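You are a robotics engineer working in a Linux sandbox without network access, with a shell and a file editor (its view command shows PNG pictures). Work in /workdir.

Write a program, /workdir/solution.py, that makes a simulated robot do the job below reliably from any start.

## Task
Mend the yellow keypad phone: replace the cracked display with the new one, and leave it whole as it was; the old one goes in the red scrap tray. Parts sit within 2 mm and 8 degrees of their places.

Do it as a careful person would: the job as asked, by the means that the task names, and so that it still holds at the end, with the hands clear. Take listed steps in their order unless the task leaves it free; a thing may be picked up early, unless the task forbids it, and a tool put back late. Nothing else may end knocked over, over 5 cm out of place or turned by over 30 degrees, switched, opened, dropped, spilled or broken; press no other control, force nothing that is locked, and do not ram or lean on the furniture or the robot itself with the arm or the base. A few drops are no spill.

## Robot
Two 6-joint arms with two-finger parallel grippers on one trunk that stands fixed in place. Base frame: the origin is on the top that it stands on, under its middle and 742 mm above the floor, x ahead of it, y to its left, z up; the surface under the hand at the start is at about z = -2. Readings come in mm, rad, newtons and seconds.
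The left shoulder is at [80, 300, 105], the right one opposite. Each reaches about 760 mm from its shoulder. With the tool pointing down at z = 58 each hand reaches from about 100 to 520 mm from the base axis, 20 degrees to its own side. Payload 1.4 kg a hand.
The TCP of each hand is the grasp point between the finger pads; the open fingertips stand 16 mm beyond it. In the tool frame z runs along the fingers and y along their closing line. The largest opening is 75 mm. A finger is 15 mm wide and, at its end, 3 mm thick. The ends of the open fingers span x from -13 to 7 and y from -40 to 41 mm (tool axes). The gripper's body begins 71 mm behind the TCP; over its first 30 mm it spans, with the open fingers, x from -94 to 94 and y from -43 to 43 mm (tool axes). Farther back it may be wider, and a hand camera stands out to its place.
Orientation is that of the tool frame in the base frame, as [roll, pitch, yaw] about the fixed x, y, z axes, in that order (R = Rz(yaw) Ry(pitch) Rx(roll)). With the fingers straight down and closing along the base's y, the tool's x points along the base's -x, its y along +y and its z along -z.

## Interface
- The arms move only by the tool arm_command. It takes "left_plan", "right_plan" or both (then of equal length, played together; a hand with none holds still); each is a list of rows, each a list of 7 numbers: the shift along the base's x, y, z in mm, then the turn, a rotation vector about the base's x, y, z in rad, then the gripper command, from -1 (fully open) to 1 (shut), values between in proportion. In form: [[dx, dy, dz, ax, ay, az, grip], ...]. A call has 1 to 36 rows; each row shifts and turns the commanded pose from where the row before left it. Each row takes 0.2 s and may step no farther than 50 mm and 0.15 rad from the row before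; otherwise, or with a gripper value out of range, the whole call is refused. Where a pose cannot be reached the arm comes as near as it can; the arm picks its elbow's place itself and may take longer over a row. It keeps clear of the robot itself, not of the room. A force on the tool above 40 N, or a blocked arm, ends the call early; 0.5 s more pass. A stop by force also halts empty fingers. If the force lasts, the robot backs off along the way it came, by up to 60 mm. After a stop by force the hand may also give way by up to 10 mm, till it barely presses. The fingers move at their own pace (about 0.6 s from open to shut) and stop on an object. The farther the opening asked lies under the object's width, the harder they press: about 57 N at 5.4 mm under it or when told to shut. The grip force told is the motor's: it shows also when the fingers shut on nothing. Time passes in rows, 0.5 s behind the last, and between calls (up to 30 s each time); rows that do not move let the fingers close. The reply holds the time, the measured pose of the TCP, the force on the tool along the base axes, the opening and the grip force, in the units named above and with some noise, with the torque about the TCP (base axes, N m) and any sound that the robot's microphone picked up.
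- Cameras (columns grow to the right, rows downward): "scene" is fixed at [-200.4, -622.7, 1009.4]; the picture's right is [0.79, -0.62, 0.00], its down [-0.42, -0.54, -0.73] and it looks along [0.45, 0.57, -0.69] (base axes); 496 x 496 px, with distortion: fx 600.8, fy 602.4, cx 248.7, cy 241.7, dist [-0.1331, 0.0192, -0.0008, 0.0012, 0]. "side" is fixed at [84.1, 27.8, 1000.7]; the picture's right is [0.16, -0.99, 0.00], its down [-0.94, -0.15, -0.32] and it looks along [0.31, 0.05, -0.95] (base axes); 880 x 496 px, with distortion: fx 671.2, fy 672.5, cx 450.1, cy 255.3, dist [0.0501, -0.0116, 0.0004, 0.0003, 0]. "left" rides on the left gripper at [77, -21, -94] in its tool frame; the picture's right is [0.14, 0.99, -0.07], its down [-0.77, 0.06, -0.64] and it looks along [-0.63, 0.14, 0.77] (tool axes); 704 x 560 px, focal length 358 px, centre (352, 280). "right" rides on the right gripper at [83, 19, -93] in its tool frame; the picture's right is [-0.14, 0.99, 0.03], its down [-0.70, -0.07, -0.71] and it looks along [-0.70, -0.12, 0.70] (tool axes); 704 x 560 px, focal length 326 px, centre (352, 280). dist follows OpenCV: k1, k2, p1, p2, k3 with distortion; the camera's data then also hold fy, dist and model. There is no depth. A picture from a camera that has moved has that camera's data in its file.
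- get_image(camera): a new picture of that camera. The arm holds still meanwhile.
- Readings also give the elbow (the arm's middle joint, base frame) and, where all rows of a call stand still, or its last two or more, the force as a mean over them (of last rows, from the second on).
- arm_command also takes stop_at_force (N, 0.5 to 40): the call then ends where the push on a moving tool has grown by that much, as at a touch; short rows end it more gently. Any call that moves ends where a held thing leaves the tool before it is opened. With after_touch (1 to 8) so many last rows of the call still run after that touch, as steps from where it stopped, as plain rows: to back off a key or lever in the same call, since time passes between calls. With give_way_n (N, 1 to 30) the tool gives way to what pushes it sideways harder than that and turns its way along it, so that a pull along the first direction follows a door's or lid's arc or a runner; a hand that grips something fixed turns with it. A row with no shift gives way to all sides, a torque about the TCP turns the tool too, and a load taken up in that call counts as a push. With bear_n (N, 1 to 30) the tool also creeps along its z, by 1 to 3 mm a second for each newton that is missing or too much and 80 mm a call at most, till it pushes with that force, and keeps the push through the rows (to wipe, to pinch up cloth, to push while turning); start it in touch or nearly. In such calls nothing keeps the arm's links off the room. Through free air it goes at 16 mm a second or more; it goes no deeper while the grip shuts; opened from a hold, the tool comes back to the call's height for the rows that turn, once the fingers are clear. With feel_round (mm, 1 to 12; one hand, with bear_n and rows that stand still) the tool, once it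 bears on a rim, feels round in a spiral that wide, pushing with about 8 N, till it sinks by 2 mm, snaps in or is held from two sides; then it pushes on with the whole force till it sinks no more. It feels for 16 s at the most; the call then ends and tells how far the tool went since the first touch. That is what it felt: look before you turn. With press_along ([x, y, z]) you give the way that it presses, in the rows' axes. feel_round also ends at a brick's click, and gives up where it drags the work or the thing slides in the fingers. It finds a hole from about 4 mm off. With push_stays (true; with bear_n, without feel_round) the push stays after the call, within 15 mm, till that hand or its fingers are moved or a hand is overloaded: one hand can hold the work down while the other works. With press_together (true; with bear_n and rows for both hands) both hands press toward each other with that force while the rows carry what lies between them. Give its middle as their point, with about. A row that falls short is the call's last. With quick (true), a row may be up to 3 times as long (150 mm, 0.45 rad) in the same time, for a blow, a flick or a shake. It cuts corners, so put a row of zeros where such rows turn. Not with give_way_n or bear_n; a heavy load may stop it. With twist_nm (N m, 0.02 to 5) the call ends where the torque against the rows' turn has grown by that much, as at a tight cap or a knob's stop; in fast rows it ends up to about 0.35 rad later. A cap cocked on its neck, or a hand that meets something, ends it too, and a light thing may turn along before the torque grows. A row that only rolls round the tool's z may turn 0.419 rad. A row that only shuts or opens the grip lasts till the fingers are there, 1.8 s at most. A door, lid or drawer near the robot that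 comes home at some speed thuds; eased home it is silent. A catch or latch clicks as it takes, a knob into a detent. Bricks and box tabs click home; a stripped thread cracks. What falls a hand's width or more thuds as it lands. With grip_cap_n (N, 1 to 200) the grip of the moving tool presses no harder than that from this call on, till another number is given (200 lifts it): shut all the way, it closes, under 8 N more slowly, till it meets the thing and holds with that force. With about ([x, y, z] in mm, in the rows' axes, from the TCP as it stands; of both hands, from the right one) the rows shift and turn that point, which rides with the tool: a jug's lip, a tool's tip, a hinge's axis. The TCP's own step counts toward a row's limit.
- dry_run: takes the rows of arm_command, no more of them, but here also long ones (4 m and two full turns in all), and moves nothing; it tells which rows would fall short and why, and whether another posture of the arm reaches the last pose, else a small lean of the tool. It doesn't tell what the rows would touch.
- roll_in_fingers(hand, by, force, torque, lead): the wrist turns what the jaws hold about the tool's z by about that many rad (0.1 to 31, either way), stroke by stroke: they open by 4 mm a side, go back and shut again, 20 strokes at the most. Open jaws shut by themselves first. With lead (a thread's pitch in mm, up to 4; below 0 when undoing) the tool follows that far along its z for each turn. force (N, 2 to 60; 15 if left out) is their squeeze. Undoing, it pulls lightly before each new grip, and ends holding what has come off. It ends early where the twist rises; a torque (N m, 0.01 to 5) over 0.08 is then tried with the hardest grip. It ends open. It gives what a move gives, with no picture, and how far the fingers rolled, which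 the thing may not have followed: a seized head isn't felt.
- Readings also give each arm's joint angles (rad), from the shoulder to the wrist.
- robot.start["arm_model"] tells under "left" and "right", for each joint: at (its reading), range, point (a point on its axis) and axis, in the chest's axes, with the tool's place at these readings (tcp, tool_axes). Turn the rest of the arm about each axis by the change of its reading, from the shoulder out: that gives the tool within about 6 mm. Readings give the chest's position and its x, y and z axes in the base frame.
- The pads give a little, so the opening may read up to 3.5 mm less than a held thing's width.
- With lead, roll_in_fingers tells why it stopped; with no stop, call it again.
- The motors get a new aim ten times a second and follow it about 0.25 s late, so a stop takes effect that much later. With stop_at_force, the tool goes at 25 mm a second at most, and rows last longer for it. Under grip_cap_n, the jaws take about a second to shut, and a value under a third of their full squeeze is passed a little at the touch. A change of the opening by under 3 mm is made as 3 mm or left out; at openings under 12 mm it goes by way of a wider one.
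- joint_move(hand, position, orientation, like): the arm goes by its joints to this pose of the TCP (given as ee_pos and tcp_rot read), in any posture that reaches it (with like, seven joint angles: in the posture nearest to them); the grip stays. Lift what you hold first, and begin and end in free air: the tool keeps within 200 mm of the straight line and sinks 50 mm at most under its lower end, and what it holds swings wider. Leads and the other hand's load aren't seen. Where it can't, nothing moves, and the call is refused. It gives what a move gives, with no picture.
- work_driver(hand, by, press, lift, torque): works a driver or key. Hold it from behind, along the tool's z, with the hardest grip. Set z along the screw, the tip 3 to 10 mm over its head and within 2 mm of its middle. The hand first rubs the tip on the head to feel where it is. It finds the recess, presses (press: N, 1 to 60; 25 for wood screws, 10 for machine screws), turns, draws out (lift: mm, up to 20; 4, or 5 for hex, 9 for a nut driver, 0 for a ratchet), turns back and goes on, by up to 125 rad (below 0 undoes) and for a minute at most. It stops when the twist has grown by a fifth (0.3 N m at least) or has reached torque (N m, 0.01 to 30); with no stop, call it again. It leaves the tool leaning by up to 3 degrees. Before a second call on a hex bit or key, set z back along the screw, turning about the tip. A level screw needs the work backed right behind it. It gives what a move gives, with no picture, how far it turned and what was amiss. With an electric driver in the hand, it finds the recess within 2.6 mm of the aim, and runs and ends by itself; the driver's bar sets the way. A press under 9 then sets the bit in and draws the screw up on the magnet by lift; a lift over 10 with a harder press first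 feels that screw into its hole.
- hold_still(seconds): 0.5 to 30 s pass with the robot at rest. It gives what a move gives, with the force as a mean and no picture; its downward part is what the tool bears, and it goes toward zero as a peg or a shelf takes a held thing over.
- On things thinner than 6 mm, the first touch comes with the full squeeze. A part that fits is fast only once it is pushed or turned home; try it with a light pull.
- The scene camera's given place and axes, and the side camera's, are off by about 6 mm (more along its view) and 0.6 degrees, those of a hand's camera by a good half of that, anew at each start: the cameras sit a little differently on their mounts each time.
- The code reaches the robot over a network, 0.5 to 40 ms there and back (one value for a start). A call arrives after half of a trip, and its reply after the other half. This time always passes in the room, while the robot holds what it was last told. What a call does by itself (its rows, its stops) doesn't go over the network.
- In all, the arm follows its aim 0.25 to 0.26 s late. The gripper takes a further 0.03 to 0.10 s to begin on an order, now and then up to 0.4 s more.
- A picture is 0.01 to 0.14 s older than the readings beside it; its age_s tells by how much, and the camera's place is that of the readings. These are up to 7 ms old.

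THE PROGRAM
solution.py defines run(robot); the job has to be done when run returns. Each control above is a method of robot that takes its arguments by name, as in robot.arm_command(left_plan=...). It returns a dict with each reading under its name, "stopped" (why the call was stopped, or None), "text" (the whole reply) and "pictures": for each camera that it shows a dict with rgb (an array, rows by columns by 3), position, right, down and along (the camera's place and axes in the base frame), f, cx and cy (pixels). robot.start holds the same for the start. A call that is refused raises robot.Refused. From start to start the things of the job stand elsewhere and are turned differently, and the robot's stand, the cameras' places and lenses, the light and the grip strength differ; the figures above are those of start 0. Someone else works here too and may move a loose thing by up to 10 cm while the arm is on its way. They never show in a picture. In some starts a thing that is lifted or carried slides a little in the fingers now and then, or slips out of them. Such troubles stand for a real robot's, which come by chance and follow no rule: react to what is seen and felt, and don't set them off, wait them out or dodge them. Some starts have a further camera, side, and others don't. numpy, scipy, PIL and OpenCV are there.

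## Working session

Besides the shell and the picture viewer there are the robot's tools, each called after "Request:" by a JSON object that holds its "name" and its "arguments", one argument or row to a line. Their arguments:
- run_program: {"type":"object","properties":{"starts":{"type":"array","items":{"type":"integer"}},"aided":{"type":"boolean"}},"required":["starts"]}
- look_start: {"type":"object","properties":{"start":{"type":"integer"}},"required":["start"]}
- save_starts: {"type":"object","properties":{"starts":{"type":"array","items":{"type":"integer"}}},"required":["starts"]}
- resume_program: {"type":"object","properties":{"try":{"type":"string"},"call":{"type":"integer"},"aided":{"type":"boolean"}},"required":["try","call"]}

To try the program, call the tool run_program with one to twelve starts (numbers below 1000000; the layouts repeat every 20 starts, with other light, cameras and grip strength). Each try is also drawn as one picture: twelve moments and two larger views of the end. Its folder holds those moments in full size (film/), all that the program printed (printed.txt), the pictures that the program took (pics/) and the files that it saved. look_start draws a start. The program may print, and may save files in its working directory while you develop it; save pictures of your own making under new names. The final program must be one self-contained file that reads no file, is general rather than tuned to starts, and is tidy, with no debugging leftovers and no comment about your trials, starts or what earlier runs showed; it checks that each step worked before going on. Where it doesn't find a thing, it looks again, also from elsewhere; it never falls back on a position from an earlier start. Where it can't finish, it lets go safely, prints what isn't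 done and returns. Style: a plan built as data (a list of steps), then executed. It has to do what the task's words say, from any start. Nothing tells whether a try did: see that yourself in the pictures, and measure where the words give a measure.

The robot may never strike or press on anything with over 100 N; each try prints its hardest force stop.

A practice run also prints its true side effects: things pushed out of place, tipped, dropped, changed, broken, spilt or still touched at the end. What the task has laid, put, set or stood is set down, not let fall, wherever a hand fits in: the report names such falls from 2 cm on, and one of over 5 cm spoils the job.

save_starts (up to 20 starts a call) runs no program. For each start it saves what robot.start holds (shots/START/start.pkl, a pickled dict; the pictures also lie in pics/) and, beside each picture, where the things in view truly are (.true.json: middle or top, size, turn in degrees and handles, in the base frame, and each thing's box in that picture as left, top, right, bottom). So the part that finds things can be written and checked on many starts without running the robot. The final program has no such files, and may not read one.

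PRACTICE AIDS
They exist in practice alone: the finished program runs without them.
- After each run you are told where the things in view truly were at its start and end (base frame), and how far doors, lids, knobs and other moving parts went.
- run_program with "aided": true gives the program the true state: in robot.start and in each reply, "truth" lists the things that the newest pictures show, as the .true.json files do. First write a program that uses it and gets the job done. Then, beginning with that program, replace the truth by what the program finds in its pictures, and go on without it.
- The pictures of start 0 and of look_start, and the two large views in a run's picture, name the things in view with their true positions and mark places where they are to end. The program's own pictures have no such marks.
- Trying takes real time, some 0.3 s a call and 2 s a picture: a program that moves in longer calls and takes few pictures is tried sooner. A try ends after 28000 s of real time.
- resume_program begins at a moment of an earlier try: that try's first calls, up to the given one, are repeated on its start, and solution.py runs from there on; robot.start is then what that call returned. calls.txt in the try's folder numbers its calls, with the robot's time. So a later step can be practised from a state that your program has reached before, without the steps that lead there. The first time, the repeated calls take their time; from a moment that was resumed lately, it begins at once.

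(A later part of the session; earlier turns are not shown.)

```bash
cd /workdir && cat prog/e_work.py
```

```text
# ---------------------------------------------------------------- seeing

# Places in the jig's frame from where the bench round it is overlooked.
OUTLOOKS = [(10, 130), (-70, 110), (-150, 40), (-150, -130), (-70, -130), (10, -120), (0, -190)]


class Bench:
    """What is known about the things on the bench and the hand's true place among them."""

    def __init__(self, robot):
        self.robot = robot
        self.arm = Arm(robot)
        picture = self.picture()
        camera = pose_from_axes(picture["position"],
                                [picture[axis] for axis in ("right", "down", "along")])
        self.mounting = inv(self.arm.pose) @ camera     # the camera in the hand frame
        self.bias = np.zeros(6)                         # of the arm's readings
        self.parts = {part.name: part for part in phone_parts()}
        self.jig = Thing("jig", JIG, pose=pose())
        self.tray = Thing("scrap tray", TRAY, rests_at=4)
        self.ribs = []
        self.table = None
        self.held = None
        self.hold = None                                # the held part in the hand frame
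        self.latched = True                             # the phone in its jig

    def bias_axes(self, frame):
        """The readings' tilt turns with the arm's base, their roll lies along the fingers."""
        return np.c_[pose(turn=(0, 0, self.arm.bearing(frame)))[:3, :2], frame[:3, 2]]

    def error(self, reading):
        return np.r_[self.bias[:3], self.bias_axes(reading) @ self.bias[3:]]

    @property
    def hand(self):
        return shifted(self.arm.pose, self.error(self.arm.pose))

    def reading(self, hand):
        """What the arm reads when the hand truly has this pose."""
        return shifted(hand, -self.error(shifted(hand, -self.error(hand))))

    def learn_hand(self, hand):
        error = difference(hand, self.arm.pose)
        self.bias = np.r_[error[:3], np.linalg.solve(self.bias_axes(self.arm.pose), error[3:])]

    def rescale(self, factor):
        """Correct the size of the phone, and with it the distance from which it is seen."""
        for thing in [self.jig, *self.parts.values()]:
            thing.scale *= factor
        sight_line = (self.hand @ self.mounting - self.jig.pose)[:3, 3]
        self.learn_hand(pose((factor - 1) * sight_line) @ self.hand)

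    def seat(self, part):
        return self.jig.pose @ pose(np.multiply(part.origin, part.scale))

    def where(self, thing):
        if thing is self.held:
            return self.hand @ self.hold
        return self.seat(thing) if thing.seated else thing.pose

    def is_near_seat(self, part, within):
        return distance(self.where(part), self.seat(part)) < within

    def phone(self):
        return [self.jig] + [part for part in self.parts.values() if part.seated]

    def solids(self, things, moves=False):
        return [solid for thing in things if thing
                for solid in placed(thing.solids, self.where(thing), moves)]

    def screens(self):
        """What travels with the camera and hides a part of its view."""
        return placed(hand_model(self.arm.opening), self.hand) + self.solids([self.held])

    def known(self):
        return [thing for thing in (self.jig, self.tray, *self.parts.values())
                if self.where(thing) is not None]

    def backdrop(self, *without):
        """Everything that may be in a picture, but for some things."""
        others = [thing for thing in self.known() if thing not in without]
        return self.solids(others) + placed(hand_model(self.arm.opening), self.hand)

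    def ground(self, points, *without):
        """Height of the table, or of what is known to stand on it, at some points."""
        heights = np.full(points.shape[:-1], self.jig.pose[2, 3])
        for thing in {*self.known(), *self.ribs} - {*without}:
            frame = self.where(thing)
            local = apply(inv(frame), points)[..., :2]
            for solid in thing.solids:
                low, high = solid.corners.min(axis=0), solid.corners.max(axis=0)
                over = ((low[:2] < local) & (local < high[:2])).all(axis=-1)
                heights[over] = np.maximum(heights[over], frame[2, 3] + high[2])
        return heights

    def picture(self):
        return self.robot.get_image(camera="left")["pictures"]["left"]

    def look(self):
        return View(self.picture(), self.hand @ self.mounting)

    def sights(self, view, things):
        return [(view, self.backdrop(*things) + self.solids(things, moves=True))]

    def sight_jig(self, view, things):
        """Correct the hand's pose by where the jig and what it holds appear."""
        hand, sights = self.hand, self.sights(view, things)
        for reach, needed in ((24, 0.75), (70, 0.55)):
            moved, share = fit(sights, hand, (6, 6, 6, 0.015, 0.015, 0.02), reach)
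            if share > needed:
                self.learn_hand(hand @ inv(moved) @ hand)
                view.camera = self.hand @ self.mounting
                return
        raise Mishap("the jig was not recognised")

    def track(self, view, part):
        """Correct the pose of a held or loose part; tells whether it was seen."""
        guess = self.where(part)
        in_seat = self.is_near_seat(part, 5) and not part.fallen
        for reach, needed in ((16, 0.8), (60, 0.52 if in_seat or part is self.held else 0.62)):
            if part is self.held:
                found, share = fit(self.sights(view, [part]), guess,
                                   (2, 0.4, 1.5, 0.01, 0.05, 0.01), reach)
            else:
                found, share = fit_lying(view, part.solids, self.backdrop(part), guess, reach,
                                         0.1 if in_seat else 8, 0.03 if part.fallen else 0.07)
            if share > needed:
                if part is self.held:
                    self.hold = inv(self.hand) @ found
                part.pose = found
                return True
        return False

    def look_closely(self, part):
        """Take a picture; near the jig, or round a fallen part, correct the hand's pose by it."""
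        view = self.look()
        if distance(self.hand, self.jig.pose) < 65 and not (part and part.fallen):
            self.sight_jig(view, self.phone())
        elif distance(self.hand, self.jig.pose) < 150 and part and part.fallen:
            with suppress(Mishap):
                self.sight_jig(view, self.phone())
        return view

    def see(self, part=None):
        """Bring the hand's pose and that of the part up to date."""
        view = self.look_closely(part)
        if part and not part.seated and not self.track(view, part):
            raise Mishap(f"the {part.name} is not where it was")

    def in_sight(self, view, height):
        """Middle of what a view shows at some height above the table, turned like the jig."""
        camera = view.camera[:3, 3]
        ray = apply(self.hand, (-15, 0, 0)) - camera
        point = camera + ray * (self.jig.pose[2, 3] + height - camera[2]) / ray[2]
        return pose(point, self.jig.pose[:3, :3])

    def recognise(self, view, solids, backdrop, heights, farthest_turn=np.pi):
        """Pose and share of outline found of the best match for the solids anywhere in view."""
        turns, results = np.arange(-farthest_turn, farthest_turn, np.radians(10)), [(None, 0.0)]
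        for height in heights:
            near = self.in_sight(view, height)
            for score, guess in likely_places(view, solids, near, 170, turns, self.screens()):
                for guess in (guess, reversed_ends(guess)) if score > 0.3 else ():
                    found, share = fit_lying(view, solids, backdrop, guess, 40)
                    if (tilt(found) < 0.8 and abs(found[2, 3] - near[2, 3]) < 40
                            and abs(heading(inv(near) @ found)) <= farthest_turn):
                        results.append((found, share))
        return max(results, key=lambda result: result[1])

    def spot(self, view, thing):
        """Search a whole picture for the tray or a loose part; gives a score if it is found."""
        if thing is self.tray:
            turns = np.radians(np.arange(-45, 45, 9))
            places = likely_places(view, thing.solids, self.in_sight(view, thing.rests_at), 170,
                                   turns, self.backdrop(thing), count=1, cell=4)
            score, found = places[0] if places else (0.0, None)
        elif thing.fallen:
            found, score = self.recognise(view, thing.solids, self.backdrop(thing), (2, 14, 30), 2)
        else:
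            found, score = self.recognise(view, thing.solids, self.backdrop(thing), (6,))
        if score < (0.55 if thing is self.tray else 0.68):
            return 0.0
        thing.pose = found
        return score

    def spot_ribs(self, view, near, radius):
        """Scores and poses of the parts mat's ribs round a place."""
        turns = np.radians(np.arange(-30, 31, 3))
        places = likely_places(view, RIB, near, radius, turns, self.backdrop(), count=6, cell=1.2)
        return [place for place in places if place[0] > 0.48]


# ---------------------------------------------------------------- handling

CLOSE = np.array([1.6, 1.6, 2.5, 0.035, 0.035, 0.03])
EXACT = np.array([1.0, 1.0, 1.8, 0.02, 0.02, 0.012])
AMPLE_ROOM = 9              # for a fingertip beside a part
TABLE_MARGIN = (13, 19)     # before and beside a part that is laid on the table


class Handler(Bench):
    """Taking, carrying, pressing and setting down."""

    def phone_top(self):
        height = max(solid.corners[:, 2].max() for solid in self.solids(self.phone()))
        return at_height(self.jig.pose, height)

    def clear_height(self):
        """Height of the hand at which it passes over the phone; loads are carried low."""
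        top = max(self.phone_top()[2, 3], self.jig.pose[2, 3] + 34 * self.jig.scale)
        if not self.held:
            return top + 16
        lowest = min(solid.corners[:, 2].min() for solid in self.solids([self.held]))
        return top + 7 + max(0, self.hand[2, 3] - lowest)

    def is_roomy(self, hand):
        """Whether fingers, wrist and camera keep away from the arm's base and the trunk."""
        camera, wrist = hand @ self.mounting, hand @ pose((0, 0, 190))
        return (hand[0, 3] > 105 and distance(wrist, self.arm.base) > 150
                and distance(camera, self.arm.base) > 105 and distance(camera, pose()) > 60)

    def travel(self, goal):
        self.arm.travel(self.arm.leaned(self.reading(goal)))

    def go(self, goal):
        """Move to a pose, keeping above whatever lies between."""
        if distance(self.hand, goal) > 12:
            height = self.clear_height()
            for corner in (self.hand, goal):
                if corner[2, 3] < height - 2:
                    self.travel(at_height(corner, height))
        self.travel(goal)

    def rise(self, height):
        self.arm.ease(self.arm.leaned(raised(self.arm.pose, height)), pace=4)

    def outlook(self, frame):
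        """A place near this one from where to look round."""
        radius = distance(frame, self.arm.base)
        outward = np.r_[(frame - self.arm.base)[:2, 3] / radius, 0]
        frame = pose(outward * (np.clip(radius, 195, 370) - radius)) @ frame
        while not self.is_roomy(frame) or frame[0, 3] < 130:
            frame = pose((10, 0, 0)) @ frame
        return at_height(frame, self.clear_height() if self.held else self.jig.pose[2, 3] + 95)

    def search(self, thing):
        """Look for a thing from round its last place, and then all over the bench."""
        frames = [self.jig.pose @ pose((x, y, 0)) for x, y in OUTLOOKS]
        if thing.pose is not None:
            last = pose(thing.pose[:3, 3], self.jig.pose[:3, :3])
            frames[:0] = [last @ pose((x, y, 0))
                          for x, y in ((-50, 0), (-60, 60), (-60, -60), (-120, 0))]
        for frame in frames:
            self.go(self.outlook(frame))
            if self.spot(self.look(), thing):
                return
        raise Mishap(f"the {thing.name} was not found")

    def approach(self, thing):
        """Come to stand over the tray or a loose part, wherever it has got to."""
        if thing.pose is None:
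            self.search(thing)
        for _ in range(4):
            expected = thing.pose
            short = np.clip(distance(expected, self.arm.base) - 420, 0, 40)
            self.go(at_height(levelled(expected) @ pose((-short, 0, 0)), self.clear_height()))
            view = self.look_closely(thing)
            if not (thing is not self.tray and self.track(view, thing) or self.spot(view, thing)):
                self.search(thing)
            elif distance(thing.pose, expected) < 15:
                return
        raise Mishap(f"the {thing.name} does not stay in sight")

    def align(self, goal, part, tolerance):
        """Bring the hand to goal(), which changes with what is seen; tells whether it got there."""
        for _ in range(6):
            self.arm.settle(self.reading(goal()), 0.8 * tolerance[:3])
            self.see(part)
            if np.all(np.abs(offset(self.hand, goal())) < tolerance):
                return True
        return False

    def feel_down(self, goal, farthest):
        """Go down past a pose until something bears the hand; tells whether it rests there."""
        goal = self.reading(goal)
        for depth in np.arange(3.5, farthest + 1, 3.5):
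            self.arm.ease(raised(goal, -depth), swing=(1.1, 1.0), strokes=4, pace=1.6)
            if self.arm.pose[2, 3] > goal[2, 3] - depth + 2.5:
                self.arm.ease(at_height(goal, self.arm.pose[2, 3] - 1), swing=(1.0, 0.8))
                return True
        return False

    def lower(self, goal):
        if not self.feel_down(goal, 17.5):
            raise Mishap("nothing was felt under the hand")

    def pinch(self, part, squeeze):
        """Close on a part; if the fingers miss it, they do not go on far."""
        self.arm.grip(2 * part.extent[1] - (2.6 if squeeze < 10 else 6.8), squeeze)
        if not self.feels(part):
            part.pose, part.seated = self.where(part), False
            raise Mishap(f"the fingers missed the {part.name}")

    def bed_down(self, part):
        """Close lightly on a thin part, and press the fingertips down along its edges."""
        self.pinch(part, 6)
        self.arm.ease(at_height(self.arm.goal, self.arm.pose[2, 3] - 1), strokes=4)
        self.arm.ease(at_height(self.arm.goal, self.arm.pose[2, 3]), pull=-20, strokes=4)

    def press(self):
        """Push down harder and harder; tells whether a catch was heard to snap."""
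        rest = self.arm.goal
        for force in range(8, 33, 4):
            if "snap" in self.arm.sounds:
                break
            self.arm.ease(rest, pull=-force)
        self.arm.ease(at_height(rest, self.arm.pose[2, 3]))
        return "snap" in self.arm.sounds

    def span(self, part):
        """Opening at which the fingers pass a part; round a display they stay over the deck."""
< truncated lines 322-521 >
...ot):
        """How little a spot suits a part: far off, awkward for the arm, or over several ribs."""
        ribs = sum(np.all(np.abs((inv(spot) @ rib.pose)[:2, 3]) < part.extent[:2] + 20)
                   for rib in self.ribs)
        return distance(spot, self.jig.pose) + 2 * self.strain(spot) + 90 * ribs ** 2

    def usable(self, hand):
        """Whether the hand can work at a place without the elbow swinging out to the wall."""
        above = self.reading(raised(hand, 25))
        return (self.is_roomy(hand) and self.arm.reaches(above)
                and self.arm.elbow(above)[1] < self.arm.base[1, 3] + 55)

    def board_rib(self):
        """The rib kept for the board, which is hard to take off the table again."""
        ribs = [rib for rib in self.ribs if self.usable(rib.pose)]
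        if not ribs:
            raise Mishap("no rib of the parts mat was found in reach")
        return min(ribs, key=lambda rib: self.effort(self.parts["board"], rib.pose))

    def free_place(self, part):
        """A rib (or None for the bare table) and the spot on it where the held part can lie.

        The mat and the way to it are kept free as long as there is room elsewhere.
        """
        kept = self.board_rib()
        if part.name == "board":
            return kept, kept.pose
        taken = [(inv(other.pose), other.extent[:2]) for other in self.known()
                 if other is not part and not other.seated]
        taken.append((inv(kept.pose), self.parts["board"].extent[:2]))
        mat = [(inv(rib.pose), MAT_ROUND_RIB) for rib in self.ribs]
        places = [(0, rib, rib.pose @ pose((x, 0, 0))) for rib in self.ribs for x in part.rib_places]
        places += [(80 if y < -10 else 0, None, self.jig.pose @ pose((x, y, 0)))
                   for x in range(-210, 31, 10) for y in range(-130, 181, 10)]
        free = []
        for detour, rib, spot in places:
            room = part.extent[:2] + ((6, 12) if rib else TABLE_MARGIN)
            if (all(np.any(np.abs((into @ spot)[:2, 3]) > room + extent)
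                    for into, extent in (taken if rib else taken + mat))
                    and (rib or self.table.is_bare(spot, *room))):
                free.append((detour + self.effort(part, spot), rib, spot))
        for _, rib, spot in sorted(free, key=lambda place: place[0]):
            if self.usable(spot @ inv(self.hold)):
                return rib, spot
        raise Mishap(f"there is no room for the {part.name}")

    def put_aside(self, part):
        """Lay the held part on a free place, after a look that the place is still there."""
        for _ in range(5):
            rib, spot = self.free_place(part)
            beside = spot @ pose((-15, 50 if rib else 0, 0)) @ inv(self.hold)
            self.go(at_height(beside, self.clear_height()))
            view = self.look()
            self.track(view, part)
            if rib:
                for _, seen in self.spot_ribs(view, rib.pose, 25)[:1]:
                    seen = seen @ pose((offset(rib.pose, seen)[0], 0, 0))   # its ends may be hidden
                    spot, rib.pose = seen @ inv(rib.pose) @ spot, seen
                return self.set_down(spot)
            self.table.update(view, self.backdrop())
            if self.table.is_bare(spot, *part.extent[:2] + TABLE_MARGIN):
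                return self.set_down(spot)
        raise Mishap(f"no place stays free for the {part.name}")

    def look_round(self, wanted=()):
        """Map the bare table and the mat's ribs, and keep the best sighting of wanted things."""
        ribs, best = [], {thing: (0.0, thing.pose) for thing in wanted}
        for x, y in OUTLOOKS:
            self.go(self.outlook(self.jig.pose @ pose((x, y, 0))))
            view = self.look()
            self.table.update(view, self.backdrop())
            ribs += self.spot_ribs(view, self.in_sight(view, 11), 130)
            for thing in wanted:
                if best[thing][0] < 0.9 and (score := self.spot(view, thing)) > best[thing][0]:
                    best[thing] = score, thing.pose
                thing.pose = best[thing][1]
        self.ribs = []
        for _, frame in sorted(ribs, key=lambda rib: -rib[0]):
            along, across, turn = np.abs([offset(other, frame)[[0, 1, 5]] for _, other in ribs]).T
            in_row = (across < 9) & (abs(along - 80) < 20) | (along < 20) & (abs(across - 64) < 9)
            if np.any(in_row & (turn < 0.07)) and all(
                    distance(frame, self.where(thing)) > 50 for thing in self.ribs + self.known()):
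                self.ribs.append(Thing("rib", RIB_ON_MAT, pose=frame))

    def hover(self, part, lean=pose()):
        """Hold a part just above its seat; one that sits askew is laid down and taken anew."""
        def goal():
            return raised(self.seat(part) @ lean @ inv(self.hold), part.entry)

        for _ in range(4):
            self.take(part)
            if part.load or self.holds_well(part):
                self.go(raised(goal(), 6))
                self.see(part)
                if not self.align(goal, part, EXACT):
                    raise Mishap(f"the {part.name} does not come to rest over its seat")
                if part.load or self.holds_well(part, slack=1.3):
                    self.arm.sounds = ""
                    return
            self.put_aside(part)
        raise Mishap(f"the {part.name} does not sit well in the fingers")

    def coax(self, part, sideways, height, aside=pose()):
        """Slide the held part, which rests on the phone, until it is seen down in its seat."""
        for _ in range(6):
            self.see(part)
            miss = difference(self.seat(part) @ aside, self.where(part))
            if norm(miss[:2]) < sideways and -miss[2] < height:
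                return
            self.arm.ease(shifted(self.arm.goal, miss * (1, 1, 0, 0, 0, 1)), (1.1, 0.8), 4)
        self.see(part)

    def put_in(self, part, sideways, height, aside=pose()):
        self.hover(part, aside)
        self.lower(self.seat(part) @ aside @ inv(self.hold))
        self.coax(part, sideways, height, aside)

    def require_fit(self, part, sideways, height, angle):
        """Check that the part, as last seen, is no farther than this from its seat."""
        error = offset(self.where(part), self.seat(part))
        if norm(error[:2]) > sideways or error[2] > height or norm(error[3:]) > angle:
            raise Mishap(f"the {part.name} is not in its seat")

    def require_seated(self, part, sideways, angle):
        """Look at a part that was let go in its seat; if it stands proud, it appears shifted."""
        part.pose = at_height(part.pose, self.seat(part)[2, 3])
        self.see(part)
        self.require_fit(part, sideways, 1, angle)
        part.seated = True

    def touch(self, top):
        """Rest the fingertips on a place on top of the phone or of a loose part."""
        self.arm.grip(16)
        self.go(raised(top, 18))
        self.align(lambda: raised(top, 12), None, CLOSE)
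        self.lower(top)

    def secure_phone(self):
        """If the phone has come out of the jig's catch, put it back and press it home."""
        for part in self.parts.values():
            if part.load:
                self.put_in(part, 0.6, 5.0)
                self.release()
                self.require_seated(part, 3.5, 0.08)
                self.attach(part, [])
        if not self.latched and not self.held:
            self.touch(self.phone_top())
            self.arm.sounds = ""
            if self.press():
                self.arm.sounds = ""
                self.press()
            self.rise(16)
            self.latched = True

    def recover(self):
        """Take stock after a mishap and get clear of whatever the hand touches."""
        self.arm.goal = self.arm.pose
        self.arm.ease(self.arm.pose)
        part = self.held
        if part and not self.feels(part):
            part.pose, part.fallen, self.held = self.where(part), True, None
        if not self.held and self.arm.opening > 20:
            self.arm.grip(max(self.arm.width, self.arm.opening + 8))
        self.rise(np.clip(self.clear_height() - self.hand[2, 3], 0, 16))


# ---------------------------------------------------------------- the job

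class Job(Handler):
    """The steps of PLAN.  Each one checks its result and can be begun again after a mishap."""

    def calibrate(self, _):
        """Find the camera's place on the hand from the fingers' outlines at several openings."""
        self.travel(self.arm.base @ pose((200, -95, 45)))
        sights = []
        for width in (15, 35, 55, FULL_OPENING):
            self.arm.grip(width)
            fingers = placed(hand_model(self.arm.opening), pose(), moves=True)
            sights.append((View(self.picture(), self.mounting), fingers))
        moved, share = fit(sights, self.mounting, (3, 3, 5, 0.002, 0.002, 0.002), 40)
        if share < 0.45:
            raise Mishap("the fingers were not recognised")
        self.mounting = self.mounting @ inv(moved) @ self.mounting

    def find_phone(self):
        solids = placed(self.solids(self.phone()), inv(self.jig.pose))
        for x, y in ((200, -95), (260, -160), (150, -160), (200, 20), (290, -60), (200, -250)):
            self.travel(self.arm.base @ pose((x, y, 45)))
            found, share = self.recognise(self.look(), solids, self.screens(), (0,))
            if share > 0.7:
                self.jig.pose = levelled(found)
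                self.learn_hand(self.jig.pose @ inv(found) @ self.hand)
                return
        raise Mishap("the phone was not found")

    def measure(self, _):
        """Find the phone; get its heading from the arm's moves and its size from a touch."""
        self.find_phone()
        seen, read = [], []
        for x, y in ((-40, 0), (-10, 35), (25, 0), (-10, -35)):
            self.travel(self.jig.pose @ pose((x, y, 72)))
            self.see()
            seen.append(offset(self.hand, self.jig.pose)[:2] @ (1, 1j))
            read.append(self.arm.pose[:2, 3] @ (1, 1j))
        stretch = np.polyfit(seen, read, 1)[0]
        if not 0.8 < abs(stretch) * self.jig.scale < 1.25:
            raise Mishap("what was taken for the phone has the wrong size")
        self.rescale(abs(stretch))
        hand, axes = inv(self.jig.pose) @ self.hand, pose(turn=(0, 0, np.angle(stretch)))
        self.jig.pose = pose((self.arm.pose - axes @ hand)[:3, 3]) @ axes
        self.learn_hand(self.jig.pose @ hand)

        top = self.phone_top()
        self.touch(top)
        self.see()
        camera_height = (self.hand @ self.mounting - top)[2, 3]
        tips = apply(self.hand, slab(-5.6, 5.6, 9, 0, 0))[:, 2].min() - top[2, 3]
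        self.rescale(1 - tips / camera_height)
        self.rise(16)
        self.arm.grip(FULL_OPENING)
        self.table = TableMap(self.jig.pose[:3, 3])

    def survey(self, _):
        wanted = [self.tray, self.parts["new display"]]
        self.look_round(wanted)
        for thing in wanted:
            if thing.pose is None:
                self.search(thing)
        self.board_rib()

    def park(self, part):
        self.secure_phone()
        self.take(part)
        self.put_aside(part)

    def in_tray(self, part):
        """Whether a loose part lies with all its corners within the tray's rim."""
        if part.seated or part is self.held:
            return False
        corners = apply(inv(self.tray.pose) @ part.pose, part.solids[0].corners)
        return np.abs(corners[:, :2]).max() < 49 and corners[:, 2].max() < 14

    def scrap(self, part):
        if not (part.seated or part is self.held):
            self.approach(part)
        if not self.in_tray(part):
            self.take(part)
            self.approach(self.tray)
            self.set_down(self.tray.pose)
        self.approach(self.tray)
        self.see(part)
        if not self.in_tray(part):
            raise Mishap(f"the {part.name} is not in the tray")

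    def lay_in(self, part):
        """Put a display into its shallow pocket: one corner first, which finds the pocket's own."""
        corner = part.extent * (-1, 1, 0)

        def tipped(x, y, z, share):
            turn = share * np.radians([-2.5, -3, 0])
            return pose(corner + (x, y, z), turn) @ pose(-corner)

        self.hover(part, tipped(2.5, -2.5, 0, 1))
        sink = -0.6 - 1.2 * self.arm.give()[1]
        for frame, swing in ((tipped(2.5, -2.5, sink, 1), 1.0), (tipped(-6, 8, sink, 1), 1.0),
                             (tipped(-6, 8, sink, 0), 1.0), (tipped(0, 0, sink, 0), 0.7)):
            self.arm.ease(self.reading(self.seat(part) @ frame @ inv(self.hold)),
                          swing=(1.0, swing), strokes=4, pace=1.6)
        self.coax(part, 0.55, 1.5)
        self.release()
        self.require_seated(part, 1.0, 0.04)

    def mount(self, part):
        """Lower the board onto its pins, or the battery into its cradle."""
        self.put_in(part, 0.55, 1.0)
        self.require_fit(part, 1.0, 1.0, 0.1)
        self.release()
        self.require_seated(part, 1.0, 0.04)

    def snap_on(self, part):
        """Press a part into its catch; those at the ends keep a little away from the cradle."""
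        self.put_in(part, 0.9, 2.7, aside=pose((0.012 * part.origin[0], 0, 0)))
        self.require_fit(part, 1.6, 2.7, 0.1)
        snapped = self.press()
        self.release()
        if not snapped:
            self.touch(raised(self.seat(part), part.extent[2]))
            snapped = self.press()
            self.rise(12)
            self.arm.grip(self.span(part))
        if not snapped:
            raise Mishap(f"the {part.name} does not snap in")
        self.require_seated(part, 2.0, 0.1)

    def withdraw(self):
        """Put down what is still held and take the hand away from the work."""
        if self.held:
            try:
                self.put_aside(self.held)
            except Mishap:
                self.recover()
        if self.held:
            self.lower(raised(self.hand, -12))
            self.release()
        self.go(self.outlook(self.hand @ pose((-40, 0, 0))))


def attempt(job, title, action):
    """Do one step, beginning again after each mishap; tells whether it got done."""
    for count in range(ATTEMPTS):
        try:
            if count:
                job.recover()
            action()
            return True
        except (Mishap, job.robot.Refused) as mishap:
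            print(f"{title}: {mishap}")
    return False


def run(robot):
    job = Job(robot)
    steps = list(PLAN)
    while steps:
        verb, name = steps[0]
        if not attempt(job, f"{verb} {name}", lambda: getattr(job, verb)(job.parts.get(name))):
            break
        steps.pop(0)
    attempt(job, "withdraw", job.withdraw)
    if steps:
        print("Not done:", ", ".join(" ".join(step) for step in steps))
    else:
        print("The phone is mended and the cracked display lies in the tray.")
```

```bash
cd /workdir && sed -n 318,525p prog/e_work.py
```

```text
        return "snap" in self.arm.sounds

    def span(self, part):
        """Opening at which the fingers pass a part; round a display they stay over the deck."""
        tight = part.fallen or "display" in part.name and self.is_near_seat(part, 10)
        return 2 * part.extent[1] + (6 if tight else 12)

    def feels(self, part):
        return self.arm.squeeze > 3.5 and -3 < self.arm.opening - 2 * part.extent[1] < 1.3

    def holds_well(self, part, slack=1.0):
        """Whether the part sits in the fingers so that it can be put into its seat."""
        x, _, z, *turn = offset(inv(self.hold), part.grip)
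        return max(abs(x) / 5, abs(z) / part.leeway, norm(turn) / 0.15) < slack

    def finger_room(self, part, shifts):
        """Places along a fallen part, and the room for a fingertip on either side of each,
        if the part were moved by each of the shifts."""
        reach = max(part.extent[0] - 8, 0)
        places = np.r_[part.grip[0, 3], np.linspace(-reach, reach, 11)]
        place, side, gap, along = np.meshgrid(places, (-1, 1), np.arange(1, 16, 1.5), (-7, 0, 7, 13),
                                              indexing="ij")
        tips = np.stack([place + along, side * (part.extent[1] + gap), (along - 7).clip(0)], axis=-1)
        tips = apply(part.pose, tips) + np.reshape(shifts, (-1, 1, 1, 1, 1, 3))
        free = self.ground(tips, part) < tips[..., :1, :, 2] + max(part.handle[2], 1.5)
        return places, 1.5 * np.cumprod(free.all(axis=-1), axis=-1).sum(axis=-1)

    def best_place(self, part):
        """Where to put the hand over a fallen part, and the room for the fingertips there."""
        places, (sides,) = self.finger_room(part, (0, 0, 0))
        sides = sides.clip(0, AMPLE_ROOM + 3)
        best = np.argmax(sides.min(axis=1) + 0.3 * sides.max(axis=1)
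                         - 0.05 * np.abs(places - places[0]))
        aside = np.clip(0.25 * (sides[best, 1] - sides[best, 0]), -1.2, 1.2)
        return (places[best], aside), sides[best].min()

    def best_shift(self, part):
        """An untried step, not uphill, toward a place with room for the fingers, and that room."""
        xs, ys = (0, 8, 16, 24, 32, 48, 64, 80, 100), (0, 3, 6, 10, 16, 24, 36)
        shifts = np.array([(x, y, 0) for x in np.union1d(xs, np.negative(xs))
                           for y in np.union1d(ys, np.negative(ys)) if x or y])
        shifts = shifts @ levelled(part.pose)[:3, :3].T
        body = apply(part.pose, grid(0, 1, 0.25).reshape(-1, 3) * (part.extent - 2))
        bottom = np.maximum(body[:, 2] + 1, self.ground(body, part))
        way = body + np.multiply.outer((0.25, 0.5, 0.75, 1), shifts)[:, :, None]
        climb = (self.ground(way, part) - bottom).max(axis=(0, 2)).clip(0, 2)
        sides = self.finger_room(part, shifts)[1]
        room = sides.min(axis=2).max(axis=1).clip(0, AMPLE_ROOM + 3)
        lengths = norm(shifts, axis=1)
        steps = shifts * np.minimum(1, 0.8 * part.extent[0] / lengths)[:, None]
        cost = 6 * climb + 0.05 * lengths - room - 0.5 * sides.mean(axis=(1, 2))
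        cost += [0.05 * self.strain(pose(shift) @ part.pose) for shift in shifts]
        cost += sum(3 * (norm(part.pose[:3, 3] + steps - old, axis=1) < 10) for old in part.tried)
        return steps[cost.argmin()], room[cost.argmin()]

    def make_room(self, part):
        """Drag a fallen part away from what hinders the fingers; their tips slide half the way."""
        for count in range(4):
            shift, room = self.best_shift(part)
            if self.best_place(part)[1] >= np.clip(room, 4, AMPLE_ROOM) and (count or part.misses < 2):
                return
            part.tried += (part.pose[:3, 3] + shift,)
            self.touch(levelled(part.pose @ pose((0, 0, part.extent[2]))))
            self.arm.ease(pose(2 * shift) @ raised(self.arm.goal, -5), strokes=4)
            part.pose = pose(shift) @ part.pose
            self.recover()
            self.arm.grip(self.span(part))
            self.approach(part)

    def grip_for(self, part):
        """The hand's pose in the part's frame, and whether it can be taken up exactly.

        Where it cannot, or need not be, the fingers simply go as deep as they get.
        """
        def leaned(grip, frame, bend):
            above = self.reading(raised(frame @ grip, 14))
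            return grip @ inv(above) @ self.arm.leaned(above, bend)

        fine = leaned(part.grip, self.seat(part), LEAST_BEND)
        if part.fallen:
            fine[:2, 3] = self.best_place(part)[0]
        steady = not part.fallen and not self.is_near_seat(part, 30)
        grip = leaned(fine, self.where(part), STEADY_BEND if steady else LEAST_BEND)
        if tilt(grip) > tilt(fine) + 0.07:
            return at_height(grip, -2.5), False
        if part.name == "cracked display" or (
                part.fallen and (part.is_thin or tilt(part.pose) > 0.1 or part.misses > 1)):
            return at_height(grip, -1.6), False
        return grip, True

    def take(self, part):
        """Get a part into the fingers and clear of what it lay on."""
        if self.held is not part:
            self.grasp(part)
            self.lift(part)
        if self.may_be_caught(part, within=30):
            self.require_parted(part)
        self.see(part)

    def may_be_caught(self, part, within=5):
        return part.pull and not part.load and self.is_near_seat(part, within)

    def grasp(self, part):
        self.arm.grip(self.span(part))
        if not part.seated:
            self.approach(part)
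            part.fallen |= tilt(part.pose) > 0.17
            part.fallen &= not self.is_near_seat(part, 4)
        if part.fallen:
            self.make_room(part)
        part.misses += 1
        grip, exact = self.grip_for(part)
        if abs(self.arm.width - self.span(part)) > 3:
            self.arm.grip(self.span(part))
        clearance = part.extent[2] - grip[2, 3] + (7 if exact else 9)
        self.go(raised(self.where(part) @ grip, clearance + 5))
        tolerance = CLOSE * (self.span(part) - 2 * part.extent[1]) / 6
        if not self.align(lambda: self.where(part) @ raised(grip, clearance), part, tolerance):
            raise Mishap(f"the hand does not come to rest over the {part.name}")
        if exact:
            tolerance = np.r_[1.5, 1.5, 0.55 * part.leeway, CLOSE[3:]]
            if not self.align(lambda: self.where(part) @ grip, part, tolerance):
                raise Mishap(f"the fingers do not come to rest beside the {part.name}")
        elif part.fallen and self.feel_down(part.pose @ grip, 3.5):
            if offset(self.hand, part.pose)[2] > max(part.extent[2], 3.5):
                raise Mishap(f"something keeps the fingers from the {part.name}")
            if part.is_thin:
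                self.bed_down(part)
        else:
            self.arm.ease(self.reading(self.where(part) @ grip), swing=(1.1, 0.9), strokes=4)
        self.pinch(part, part.squeeze)
        self.see(part)
        self.hold, self.held = inv(self.hand) @ self.where(part), part
        part.seated = part.fallen = False

    def unsnap(self, part):
        """Pull a little harder each time, so that only the weakest catch opens."""
        start, self.arm.sounds = self.arm.pose, ""
        for share in np.geomspace(0.13, 1, 28):
            self.arm.tug(start, share * part.pull, share * part.prying)
            if "pop" in self.arm.sounds or self.arm.pose[2, 3] > start[2, 3] + 5:
                self.latched &= self.arm.sounds.count("pop") < 2
                return
        raise Mishap(f"the {part.name} does not come off")

    def lift(self, part):
        start = self.arm.pose
        if self.may_be_caught(part):
            self.unsnap(part)
        self.arm.goal = self.arm.pose
        height = max(start[2, 3] + part.entry + 5, self.arm.pose[2, 3] - 10)
        self.arm.ease(self.arm.leaned(at_height(start, height)), pace=3)
        if not self.feels(part):
            raise Mishap(f"the {part.name} slipped")
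        part.misses, part.tried = 0, ()

    def require_parted(self, part):
        """Check that the rest of the phone has stayed in the jig under the lifted part."""
        if part.name == "cover":
            self.travel(self.seat(part) @ pose((25, 0, part.entry + 6)) @ inv(self.hold))
        rest, spread = self.phone()[1:], (1, 1, 2, 0.01, 0.02, 0.01)
        for _ in range(4):
            view = self.look()
            self.sight_jig(view, [self.jig])
            self.track(view, part)
            stayed = fit(self.sights(view, rest), self.seat(part), spread)[1]
            if stayed > 0.6:
                return
            self.attach(part, rest)
            if fit(self.sights(view, [part]), self.where(part), spread)[1] > max(0.7, stayed + 0.5):
                self.latched = False
                raise Mishap("the phone has come out of the jig")
            self.attach(part, [])
            self.rise(3)

    def attach(self, part, load):
        """Note which parts hang on this one; those that no longer do are in their seats."""
        for piece in (*part.load, *load):
            piece.pose, piece.seated = None, piece not in load
        part.load = tuple(load)

    def release(self):
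        part = self.held
        part.pose, self.held = self.where(part), None
        self.arm.grip(self.span(part))
        self.rise(part.extent[2] - offset(self.hand, part.pose)[2] + 7)

    def set_down(self, spot):
        """Lower the held part onto a spot, let go, and see that it lies there."""
        part, goal = self.held, spot @ inv(self.hold)
        above = self.reading(raised(goal, 14))
        goal = goal @ inv(above) @ self.arm.leaned(above)
        self.go(raised(goal, 18))
        self.arm.settle(self.reading(raised(goal, 12)))
        self.lower(goal)
        self.release()
        self.see(part)

    def strain(self, spot):
        """How far a spot lies outside the range in which the arm works best."""
        radius = distance(spot, self.arm.base)
        return max(radius - 340, 220 - radius, 0)

    def effort(self, part, spot):
        """How little a spot suits a part: far off, awkward for the arm, or over several ribs."""
        ribs = sum(np.all(np.abs((inv(spot) @ rib.pose)[:2, 3]) < part.extent[:2] + 20)
                   for rib in self.ribs)
        return distance(spot, self.jig.pose) + 2 * self.strain(spot) + 90 * ribs ** 2
```

```bash
cd /workdir && cat prog/a_head.py prog/b_models.py
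```

```text
"""Replace the cracked display of the yellow keypad phone.

The left hand does the whole job under its own camera.  Things are found by
matching simple solid models to the picture, and since the arm's readings are
off by millimetres and degrees, every exact move is corrected by what is seen.

Lengths are in mm, angles in rad, forces in N.  A pose is a 4x4 matrix.  The
"hand" frame lies between the fingertips; it has the base's axes when the
fingers point straight down.
"""
from collections import namedtuple
from contextlib import suppress
from dataclasses import dataclass
from types import SimpleNamespace

import cv2
import numpy as np
from numpy.linalg import inv, norm
from scipy.spatial.transform import Rotation

# Each step is a method of Job and what it works on.
PLAN = [
    ("calibrate", "camera"),
    ("measure", "phone"),
    ("survey", "bench"),
    ("park", "cover"),
    ("park", "battery"),
    ("park", "antenna"),
    ("park", "speaker"),
    ("park", "cradle"),
    ("park", "board"),
    ("scrap", "cracked display"),
    ("lay_in", "new display"),
    ("mount", "board"),
    ("snap_on", "cradle"),
    ("snap_on", "speaker"),
    ("snap_on", "antenna"),
    ("mount", "battery"),
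    ("snap_on", "cover"),
]
ATTEMPTS = 10


class Mishap(Exception):
    """A step did not work out; it may be tried again."""


# ---------------------------------------------------------------- poses

def pose(position=(0, 0, 0), turn=(0, 0, 0)):
    """Pose from a position and a rotation vector or matrix."""
    turn = np.asarray(turn, float)
    result = np.eye(4)
    result[:3, :3] = turn if turn.ndim == 2 else cv2.Rodrigues(turn)[0]
    result[:3, 3] = position
    return result


def pose_from_axes(position, axes):
    return pose(position, Rotation.from_matrix(np.transpose(axes)).as_matrix())


def apply(frame, points):
    return np.asarray(points, float) @ frame[:3, :3].T + frame[:3, 3]


def difference(to, origin):
    """Shift and rotation vector, in base axes, that lead from origin to `to`."""
    turn = Rotation.from_matrix(to[:3, :3] @ origin[:3, :3].T)
    return np.r_[to[:3, 3] - origin[:3, 3], turn.as_rotvec()]


def offset(frame, origin):
    """Shift and rotation vector of a frame in the axes of origin."""
    return difference(inv(origin) @ frame, np.eye(4))


def shifted(frame, step):
    return pose(frame[:3, 3] + step[:3], (pose(turn=step[3:]) @ frame)[:3, :3])


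def raised(frame, height):
    return pose((0, 0, height)) @ frame


def at_height(frame, z):
    return raised(frame, z - frame[2, 3])


def heading(frame):
    return np.arctan2(frame[1, 0], frame[0, 0])


def levelled(frame):
    return pose(frame[:3, 3], (0, 0, heading(frame)))


def reversed_ends(frame):
    return frame @ pose(turn=(0, 0, np.pi))


def tilt(frame):
    return np.arccos(min(frame[2, 2], 1))


def distance(a, b):
    """Distance between two frames, seen from above."""
    return norm(a[:2, 3] - b[:2, 3])


# ---------------------------------------------------------------- models

# Only the differences between these colours are used, so a cast does no harm.
COLOURS = {
    "ground": (98, 127, 116), "blue": (30, 58, 115), "steel": (150, 155, 155),
    "black": (36, 38, 40), "slate": (62, 64, 70), "grey": (140, 145, 142),
    "white": (185, 190, 188), "yellow": (180, 140, 25), "gold": (135, 110, 50),
    "orange": (160, 95, 30), "red": (138, 40, 30), "green": (45, 135, 80),
    "board": (30, 100, 60), "battery": (58, 87, 143), "finger": (40, 46, 45),
    "rib": (108, 140, 128), "half shade": (90, 117, 107), "shade": (78, 102, 93),
    "plastic": (78, 78, 81),
}

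# A convex solid.  Its outline counts by `weight`; higher layers hide lower ones.
Solid = namedtuple("Solid", "corners colour weight layer moves", defaults=(1, 0, False))


def prism(outline, z0, z1):
    return np.array([(x, y, z) for z in (z0, z1) for x, y in outline], float)


def slab(x0, x1, half_width, z0, z1, radius=0.0, y=0.0):
    """Box with rounded upright edges."""
    side = half_width - radius
    centres = [(x1 - radius, side), (x0 + radius, side),
               (x0 + radius, -side), (x1 - radius, -side)]
    arc = np.linspace(0, np.pi / 2, 6 if radius else 1)
    return prism([(cx + radius * np.cos(a), y + cy + radius * np.sin(a))
                  for k, (cx, cy) in enumerate(centres) for a in arc + k * np.pi / 2], z0, z1)


def disc(x, y, radius, z, thickness=0.0):
    return slab(x - radius, x + radius, radius, z - thickness, z, radius, y)


def layer(number, *solids):
    return [Solid(*solid)._replace(layer=number) for solid in solids]


# The phone's parts as they sit in the jig, at nominal size: the origin is on the
# table under the phone's middle, and x points to the jig's arrow.
JIG = layer(
    0,
    (slab(-79.9, 79.4, 45.3, 0, 10.05, 5.8), "blue"),
    *[(disc(x, y, 3.9, 10.85, 0.8), "steel", 2) for x in (-71, 71.1) for y in (-36.55, 36.55)],
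    (prism([(61, 11), (61, -11), (79, 0)], 10, 20), "yellow", 0),
    (slab(43.2, 59.4, 27.8, 10.05, 27.6), "black", 0.5),
    (slab(-50, 50, 20, 10.05, 27.6), "black", 0),
    (slab(-59.4, -43.2, 27.8, 10.05, 27.6), "black"))
FRONT = layer(
    1,
    (slab(-55, 55, 23.5, 23.6, 26, 8), "black", 0),
    (slab(-43, -5, 18, 28.8, 29.6, 1.5), "white"),
    *[(disc(-37.9 + 7 * i, y, 2, 29.6), "grey", 0.3) for i in range(5) for y in (-11, 0, 11)])
DISPLAY = layer(
    2,
    (slab(-1.05, 42.75, 17.05, 26.35, 30.15, 1), "white"),
    (slab(-1.06, -1.06, 16.5, 26.35, 29.25), "grey", 0.5),
    (slab(34.5, 42.75, 10, 30.15, 30.15), "orange"))
GREEN_DOT = layer(2, (disc(18.5, 0, 5.8, 30.15), "green"))
RED_CROSS = layer(2, *[
    (prism([(5.5, 10.1 * s), (7.2, 12 * s), (31.9, -10.1 * s), (30.2, -12 * s)], 30.15, 30.15),
     "red") for s in (1, -1)])
BOARD = layer(
    3,
    (slab(-51.5, 51.5, 20.5, 30.4, 31.55, 4.3), "board"),
    (slab(44.2, 49.5, 10, 31.55, 31.55), "white", 2),
    (slab(-8, 16, 9, 31.55, 31.55, y=7), "grey", 2),
    (slab(-24, -4, 6.5, 31.55, 31.55, y=-11), "grey", 2))
CRADLE = layer(
    5,
    (slab(-33.3, 27.3, 20.5, 31.55, 32.7), "plastic"),
    *[(slab(x, x + 2, 6.6, 31.55, 34.8, y=y), "plastic") for x in (-33.3, 25.3) for y in (-13.9, 13.9)],
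    *[(slab(x, x + 13.6, 1, 31.55, 34.8, y=y), "plastic") for x in (-33.3, 13.7) for y in (-19.5, 19.5)],
    *[(slab(17.9, 22.25, 1.4, 32.8, 32.8, y=y), "gold", 2) for y in (-5, 0, 5)])
BATTERY = layer(
    6,
    (slab(-29.4, 23.4, 16.95, 32.7, 38.1, 1), "battery"),
    *[(slab(17.8, 22.1, 1.5, 38.1, 38.1, y=y), "gold") for y in (-5, 0, 5)])
SPEAKER = layer(
    4,
    (slab(28, 51.2, 20.35, 32.3, 37.85, 3), "black"),
    (disc(38.95, 7, 6.6, 37.85), "steel"),
    (disc(38.95, 7, 4.9, 37.85), "slate"),
    (disc(41.95, -11, 3.1, 37.85), "steel"),
    (disc(41.95, -11, 1.7, 37.85), "black"))
ANTENNA = layer(
    7,
    (slab(-51.6, -34.55, 20.5, 31.55, 37.7, 3.1), "white"),
    (slab(-51.61, -51.61, 17.5, 31.55, 37.6), "grey", 0.5),
    (slab(-48, -46, 16, 37.8, 37.8), "gold"),
    (slab(-48, -39, 1, 37.8, 37.8, y=15), "gold"),
    (slab(-43, -41, 12, 37.8, 37.8, y=-4), "gold"))
COVER = layer(
    8,
    (slab(-55, 55, 23.57, 25.6, 39.8, 8), "yellow"),
    (disc(42.15, -10.95, 3.25, 39.8), "black"))

# The tray and a rib of the parts mat, each about the middle of the face that bears things.
TRAY = layer(0, (slab(-49, 49, 52, -4, 17, 9), "red"))
RIB = layer(
    0,
    (slab(-35, 35, 15, 0, 0, 5), "half shade"),
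    (slab(-32, 32, 12, 0, 0, 3), "shade"),
    (slab(-29, 29, 8.8, 0, 0), "rib"))
RIB_ON_MAT = layer(0, RIB[-1], (slab(-54, 200, 42, -11, -8), "rib"))
MAT_ROUND_RIB = np.array([250, 36])     # how far the mat may extend along and across a rib

# One finger in the hand frame, with its inner face at y = 0, and the gripper above it.
FINGER = np.array([
    (-5.6, 0, 0), (-5.9, 2.7, -0.1), (5.7, 0, 0.2), (12.7, 0, 8.8), (19.1, 0.1, 16.1),
    (-5.9, 0.5, 27.8), (-6, 7.55, 27.3), (-6, 23.7, 65.8), (-6, 3, 72.8), (56.7, 2.65, 58.2)])
FINGER_ROOT = np.vstack([FINGER[7:] - (0, 0, 5), slab(-15, 61, 20, 78, 82, y=17)])
GRIPPER_BODY = slab(-21, 81, 60, 78, 101)


def hand_model(opening):
    pieces = ((FINGER[:7], 1), (FINGER[4:], 1), (FINGER_ROOT, 0))
    fingers = [((corners + (0, opening / 2, 0)) * (1, side, 1), "finger", weight)
               for side in (-1, 1) for corners, weight in pieces]
    return layer(99, *fingers, (GRIPPER_BODY, "finger", 0))


def placed(solids, frame, moves=False):
    return [s._replace(corners=apply(frame, s.corners), moves=moves) for s in solids]


@dataclass(eq=False)
class Thing:
    """Something on the bench.  Its pose is that of the model's point `origin`."""
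    name: str
    model: list
    origin: tuple = (0, 0, 0)
    rests_at: float = 0.0       # usual height of the origin above the table
    handle: tuple = (0, 0, 0)   # where the fingertips go in a good grip
    leeway: float = 0.0         # by how much that height may be missed
    squeeze: float = 0.0
    pull: float = 0.0           # the most that it takes to open the catch of its seat, if any
    prying: float = 0.0         # torque (N mm) that lifts one side first during that pull
    entry: float = 0.0          # height above its seat at which it is clear of it
    rib_places: tuple = (0,)    # where along a rib it may be laid
    seated: bool = False
    fallen: bool = False
    misses: int = 0             # grips that have failed since it was last lifted
    tried: tuple = ()           # places to which it was to be dragged since then
    load: tuple = ()            # parts that have come along with it
    scale: float = 1.0
    pose: np.ndarray = None

    @property
    def solids(self):
        """The model about its origin; a loose part hides all that are seated."""
        return [s._replace(corners=(s.corners - self.origin) * self.scale,
                           layer=s.layer * (1 if self.seated else 10))
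                for thing in (self, *self.load) for s in thing.model]

    @property
    def grip(self):
        return pose(np.multiply(self.handle, self.scale))

    @property
    def is_thin(self):
        return self.extent[2] < 2

    @property
    def extent(self):
        """Half length, half width and height."""
        return (np.vstack([s.corners for s in self.model]).max(axis=0) - self.origin) * self.scale


def phone_parts():
    """The inner parts are pried off, because a pull at either end lifts the whole phone."""
    display = dict(origin=(20.85, 0, 26.35), handle=(0, 0, 1.7), leeway=0.8, squeeze=18, entry=4)
    pried = dict(squeeze=45, pull=15, prying=-1700, entry=6, seated=True)
    module = dict(handle=(0, 0, 2.4), leeway=2, rib_places=(-16, 16), **pried)
    return [
        Thing("cover", COVER, (0, 0, 25.6), handle=(0, 0, 5.5), leeway=3, squeeze=45, pull=38,
              entry=16, rib_places=(-14,), seated=True),
        Thing("battery", BATTERY, (-3, 0, 32.7), handle=(0, 0, 2.3), leeway=1.7, squeeze=25,
              entry=7, rib_places=(-14, 14), seated=True),
        Thing("antenna", ANTENNA, (-43.1, 0, 31.55), **module),
        Thing("speaker", SPEAKER, (39.6, 0, 31.9), **module),
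        Thing("cradle", CRADLE, (-3, 0, 31.55), handle=(22.5, 0, 0.7), leeway=0.8,
              rib_places=(-14, 14), **pried),
        Thing("board", BOARD, (0, 0, 30.4), handle=(-2, 0, -1.6), leeway=1.2, squeeze=22, entry=7,
              seated=True),
        Thing("front", FRONT, seated=True),
        Thing("cracked display", DISPLAY + RED_CROSS, seated=True, **display),
        Thing("new display", DISPLAY + GREEN_DOT, rests_at=11, **display),
    ]
```

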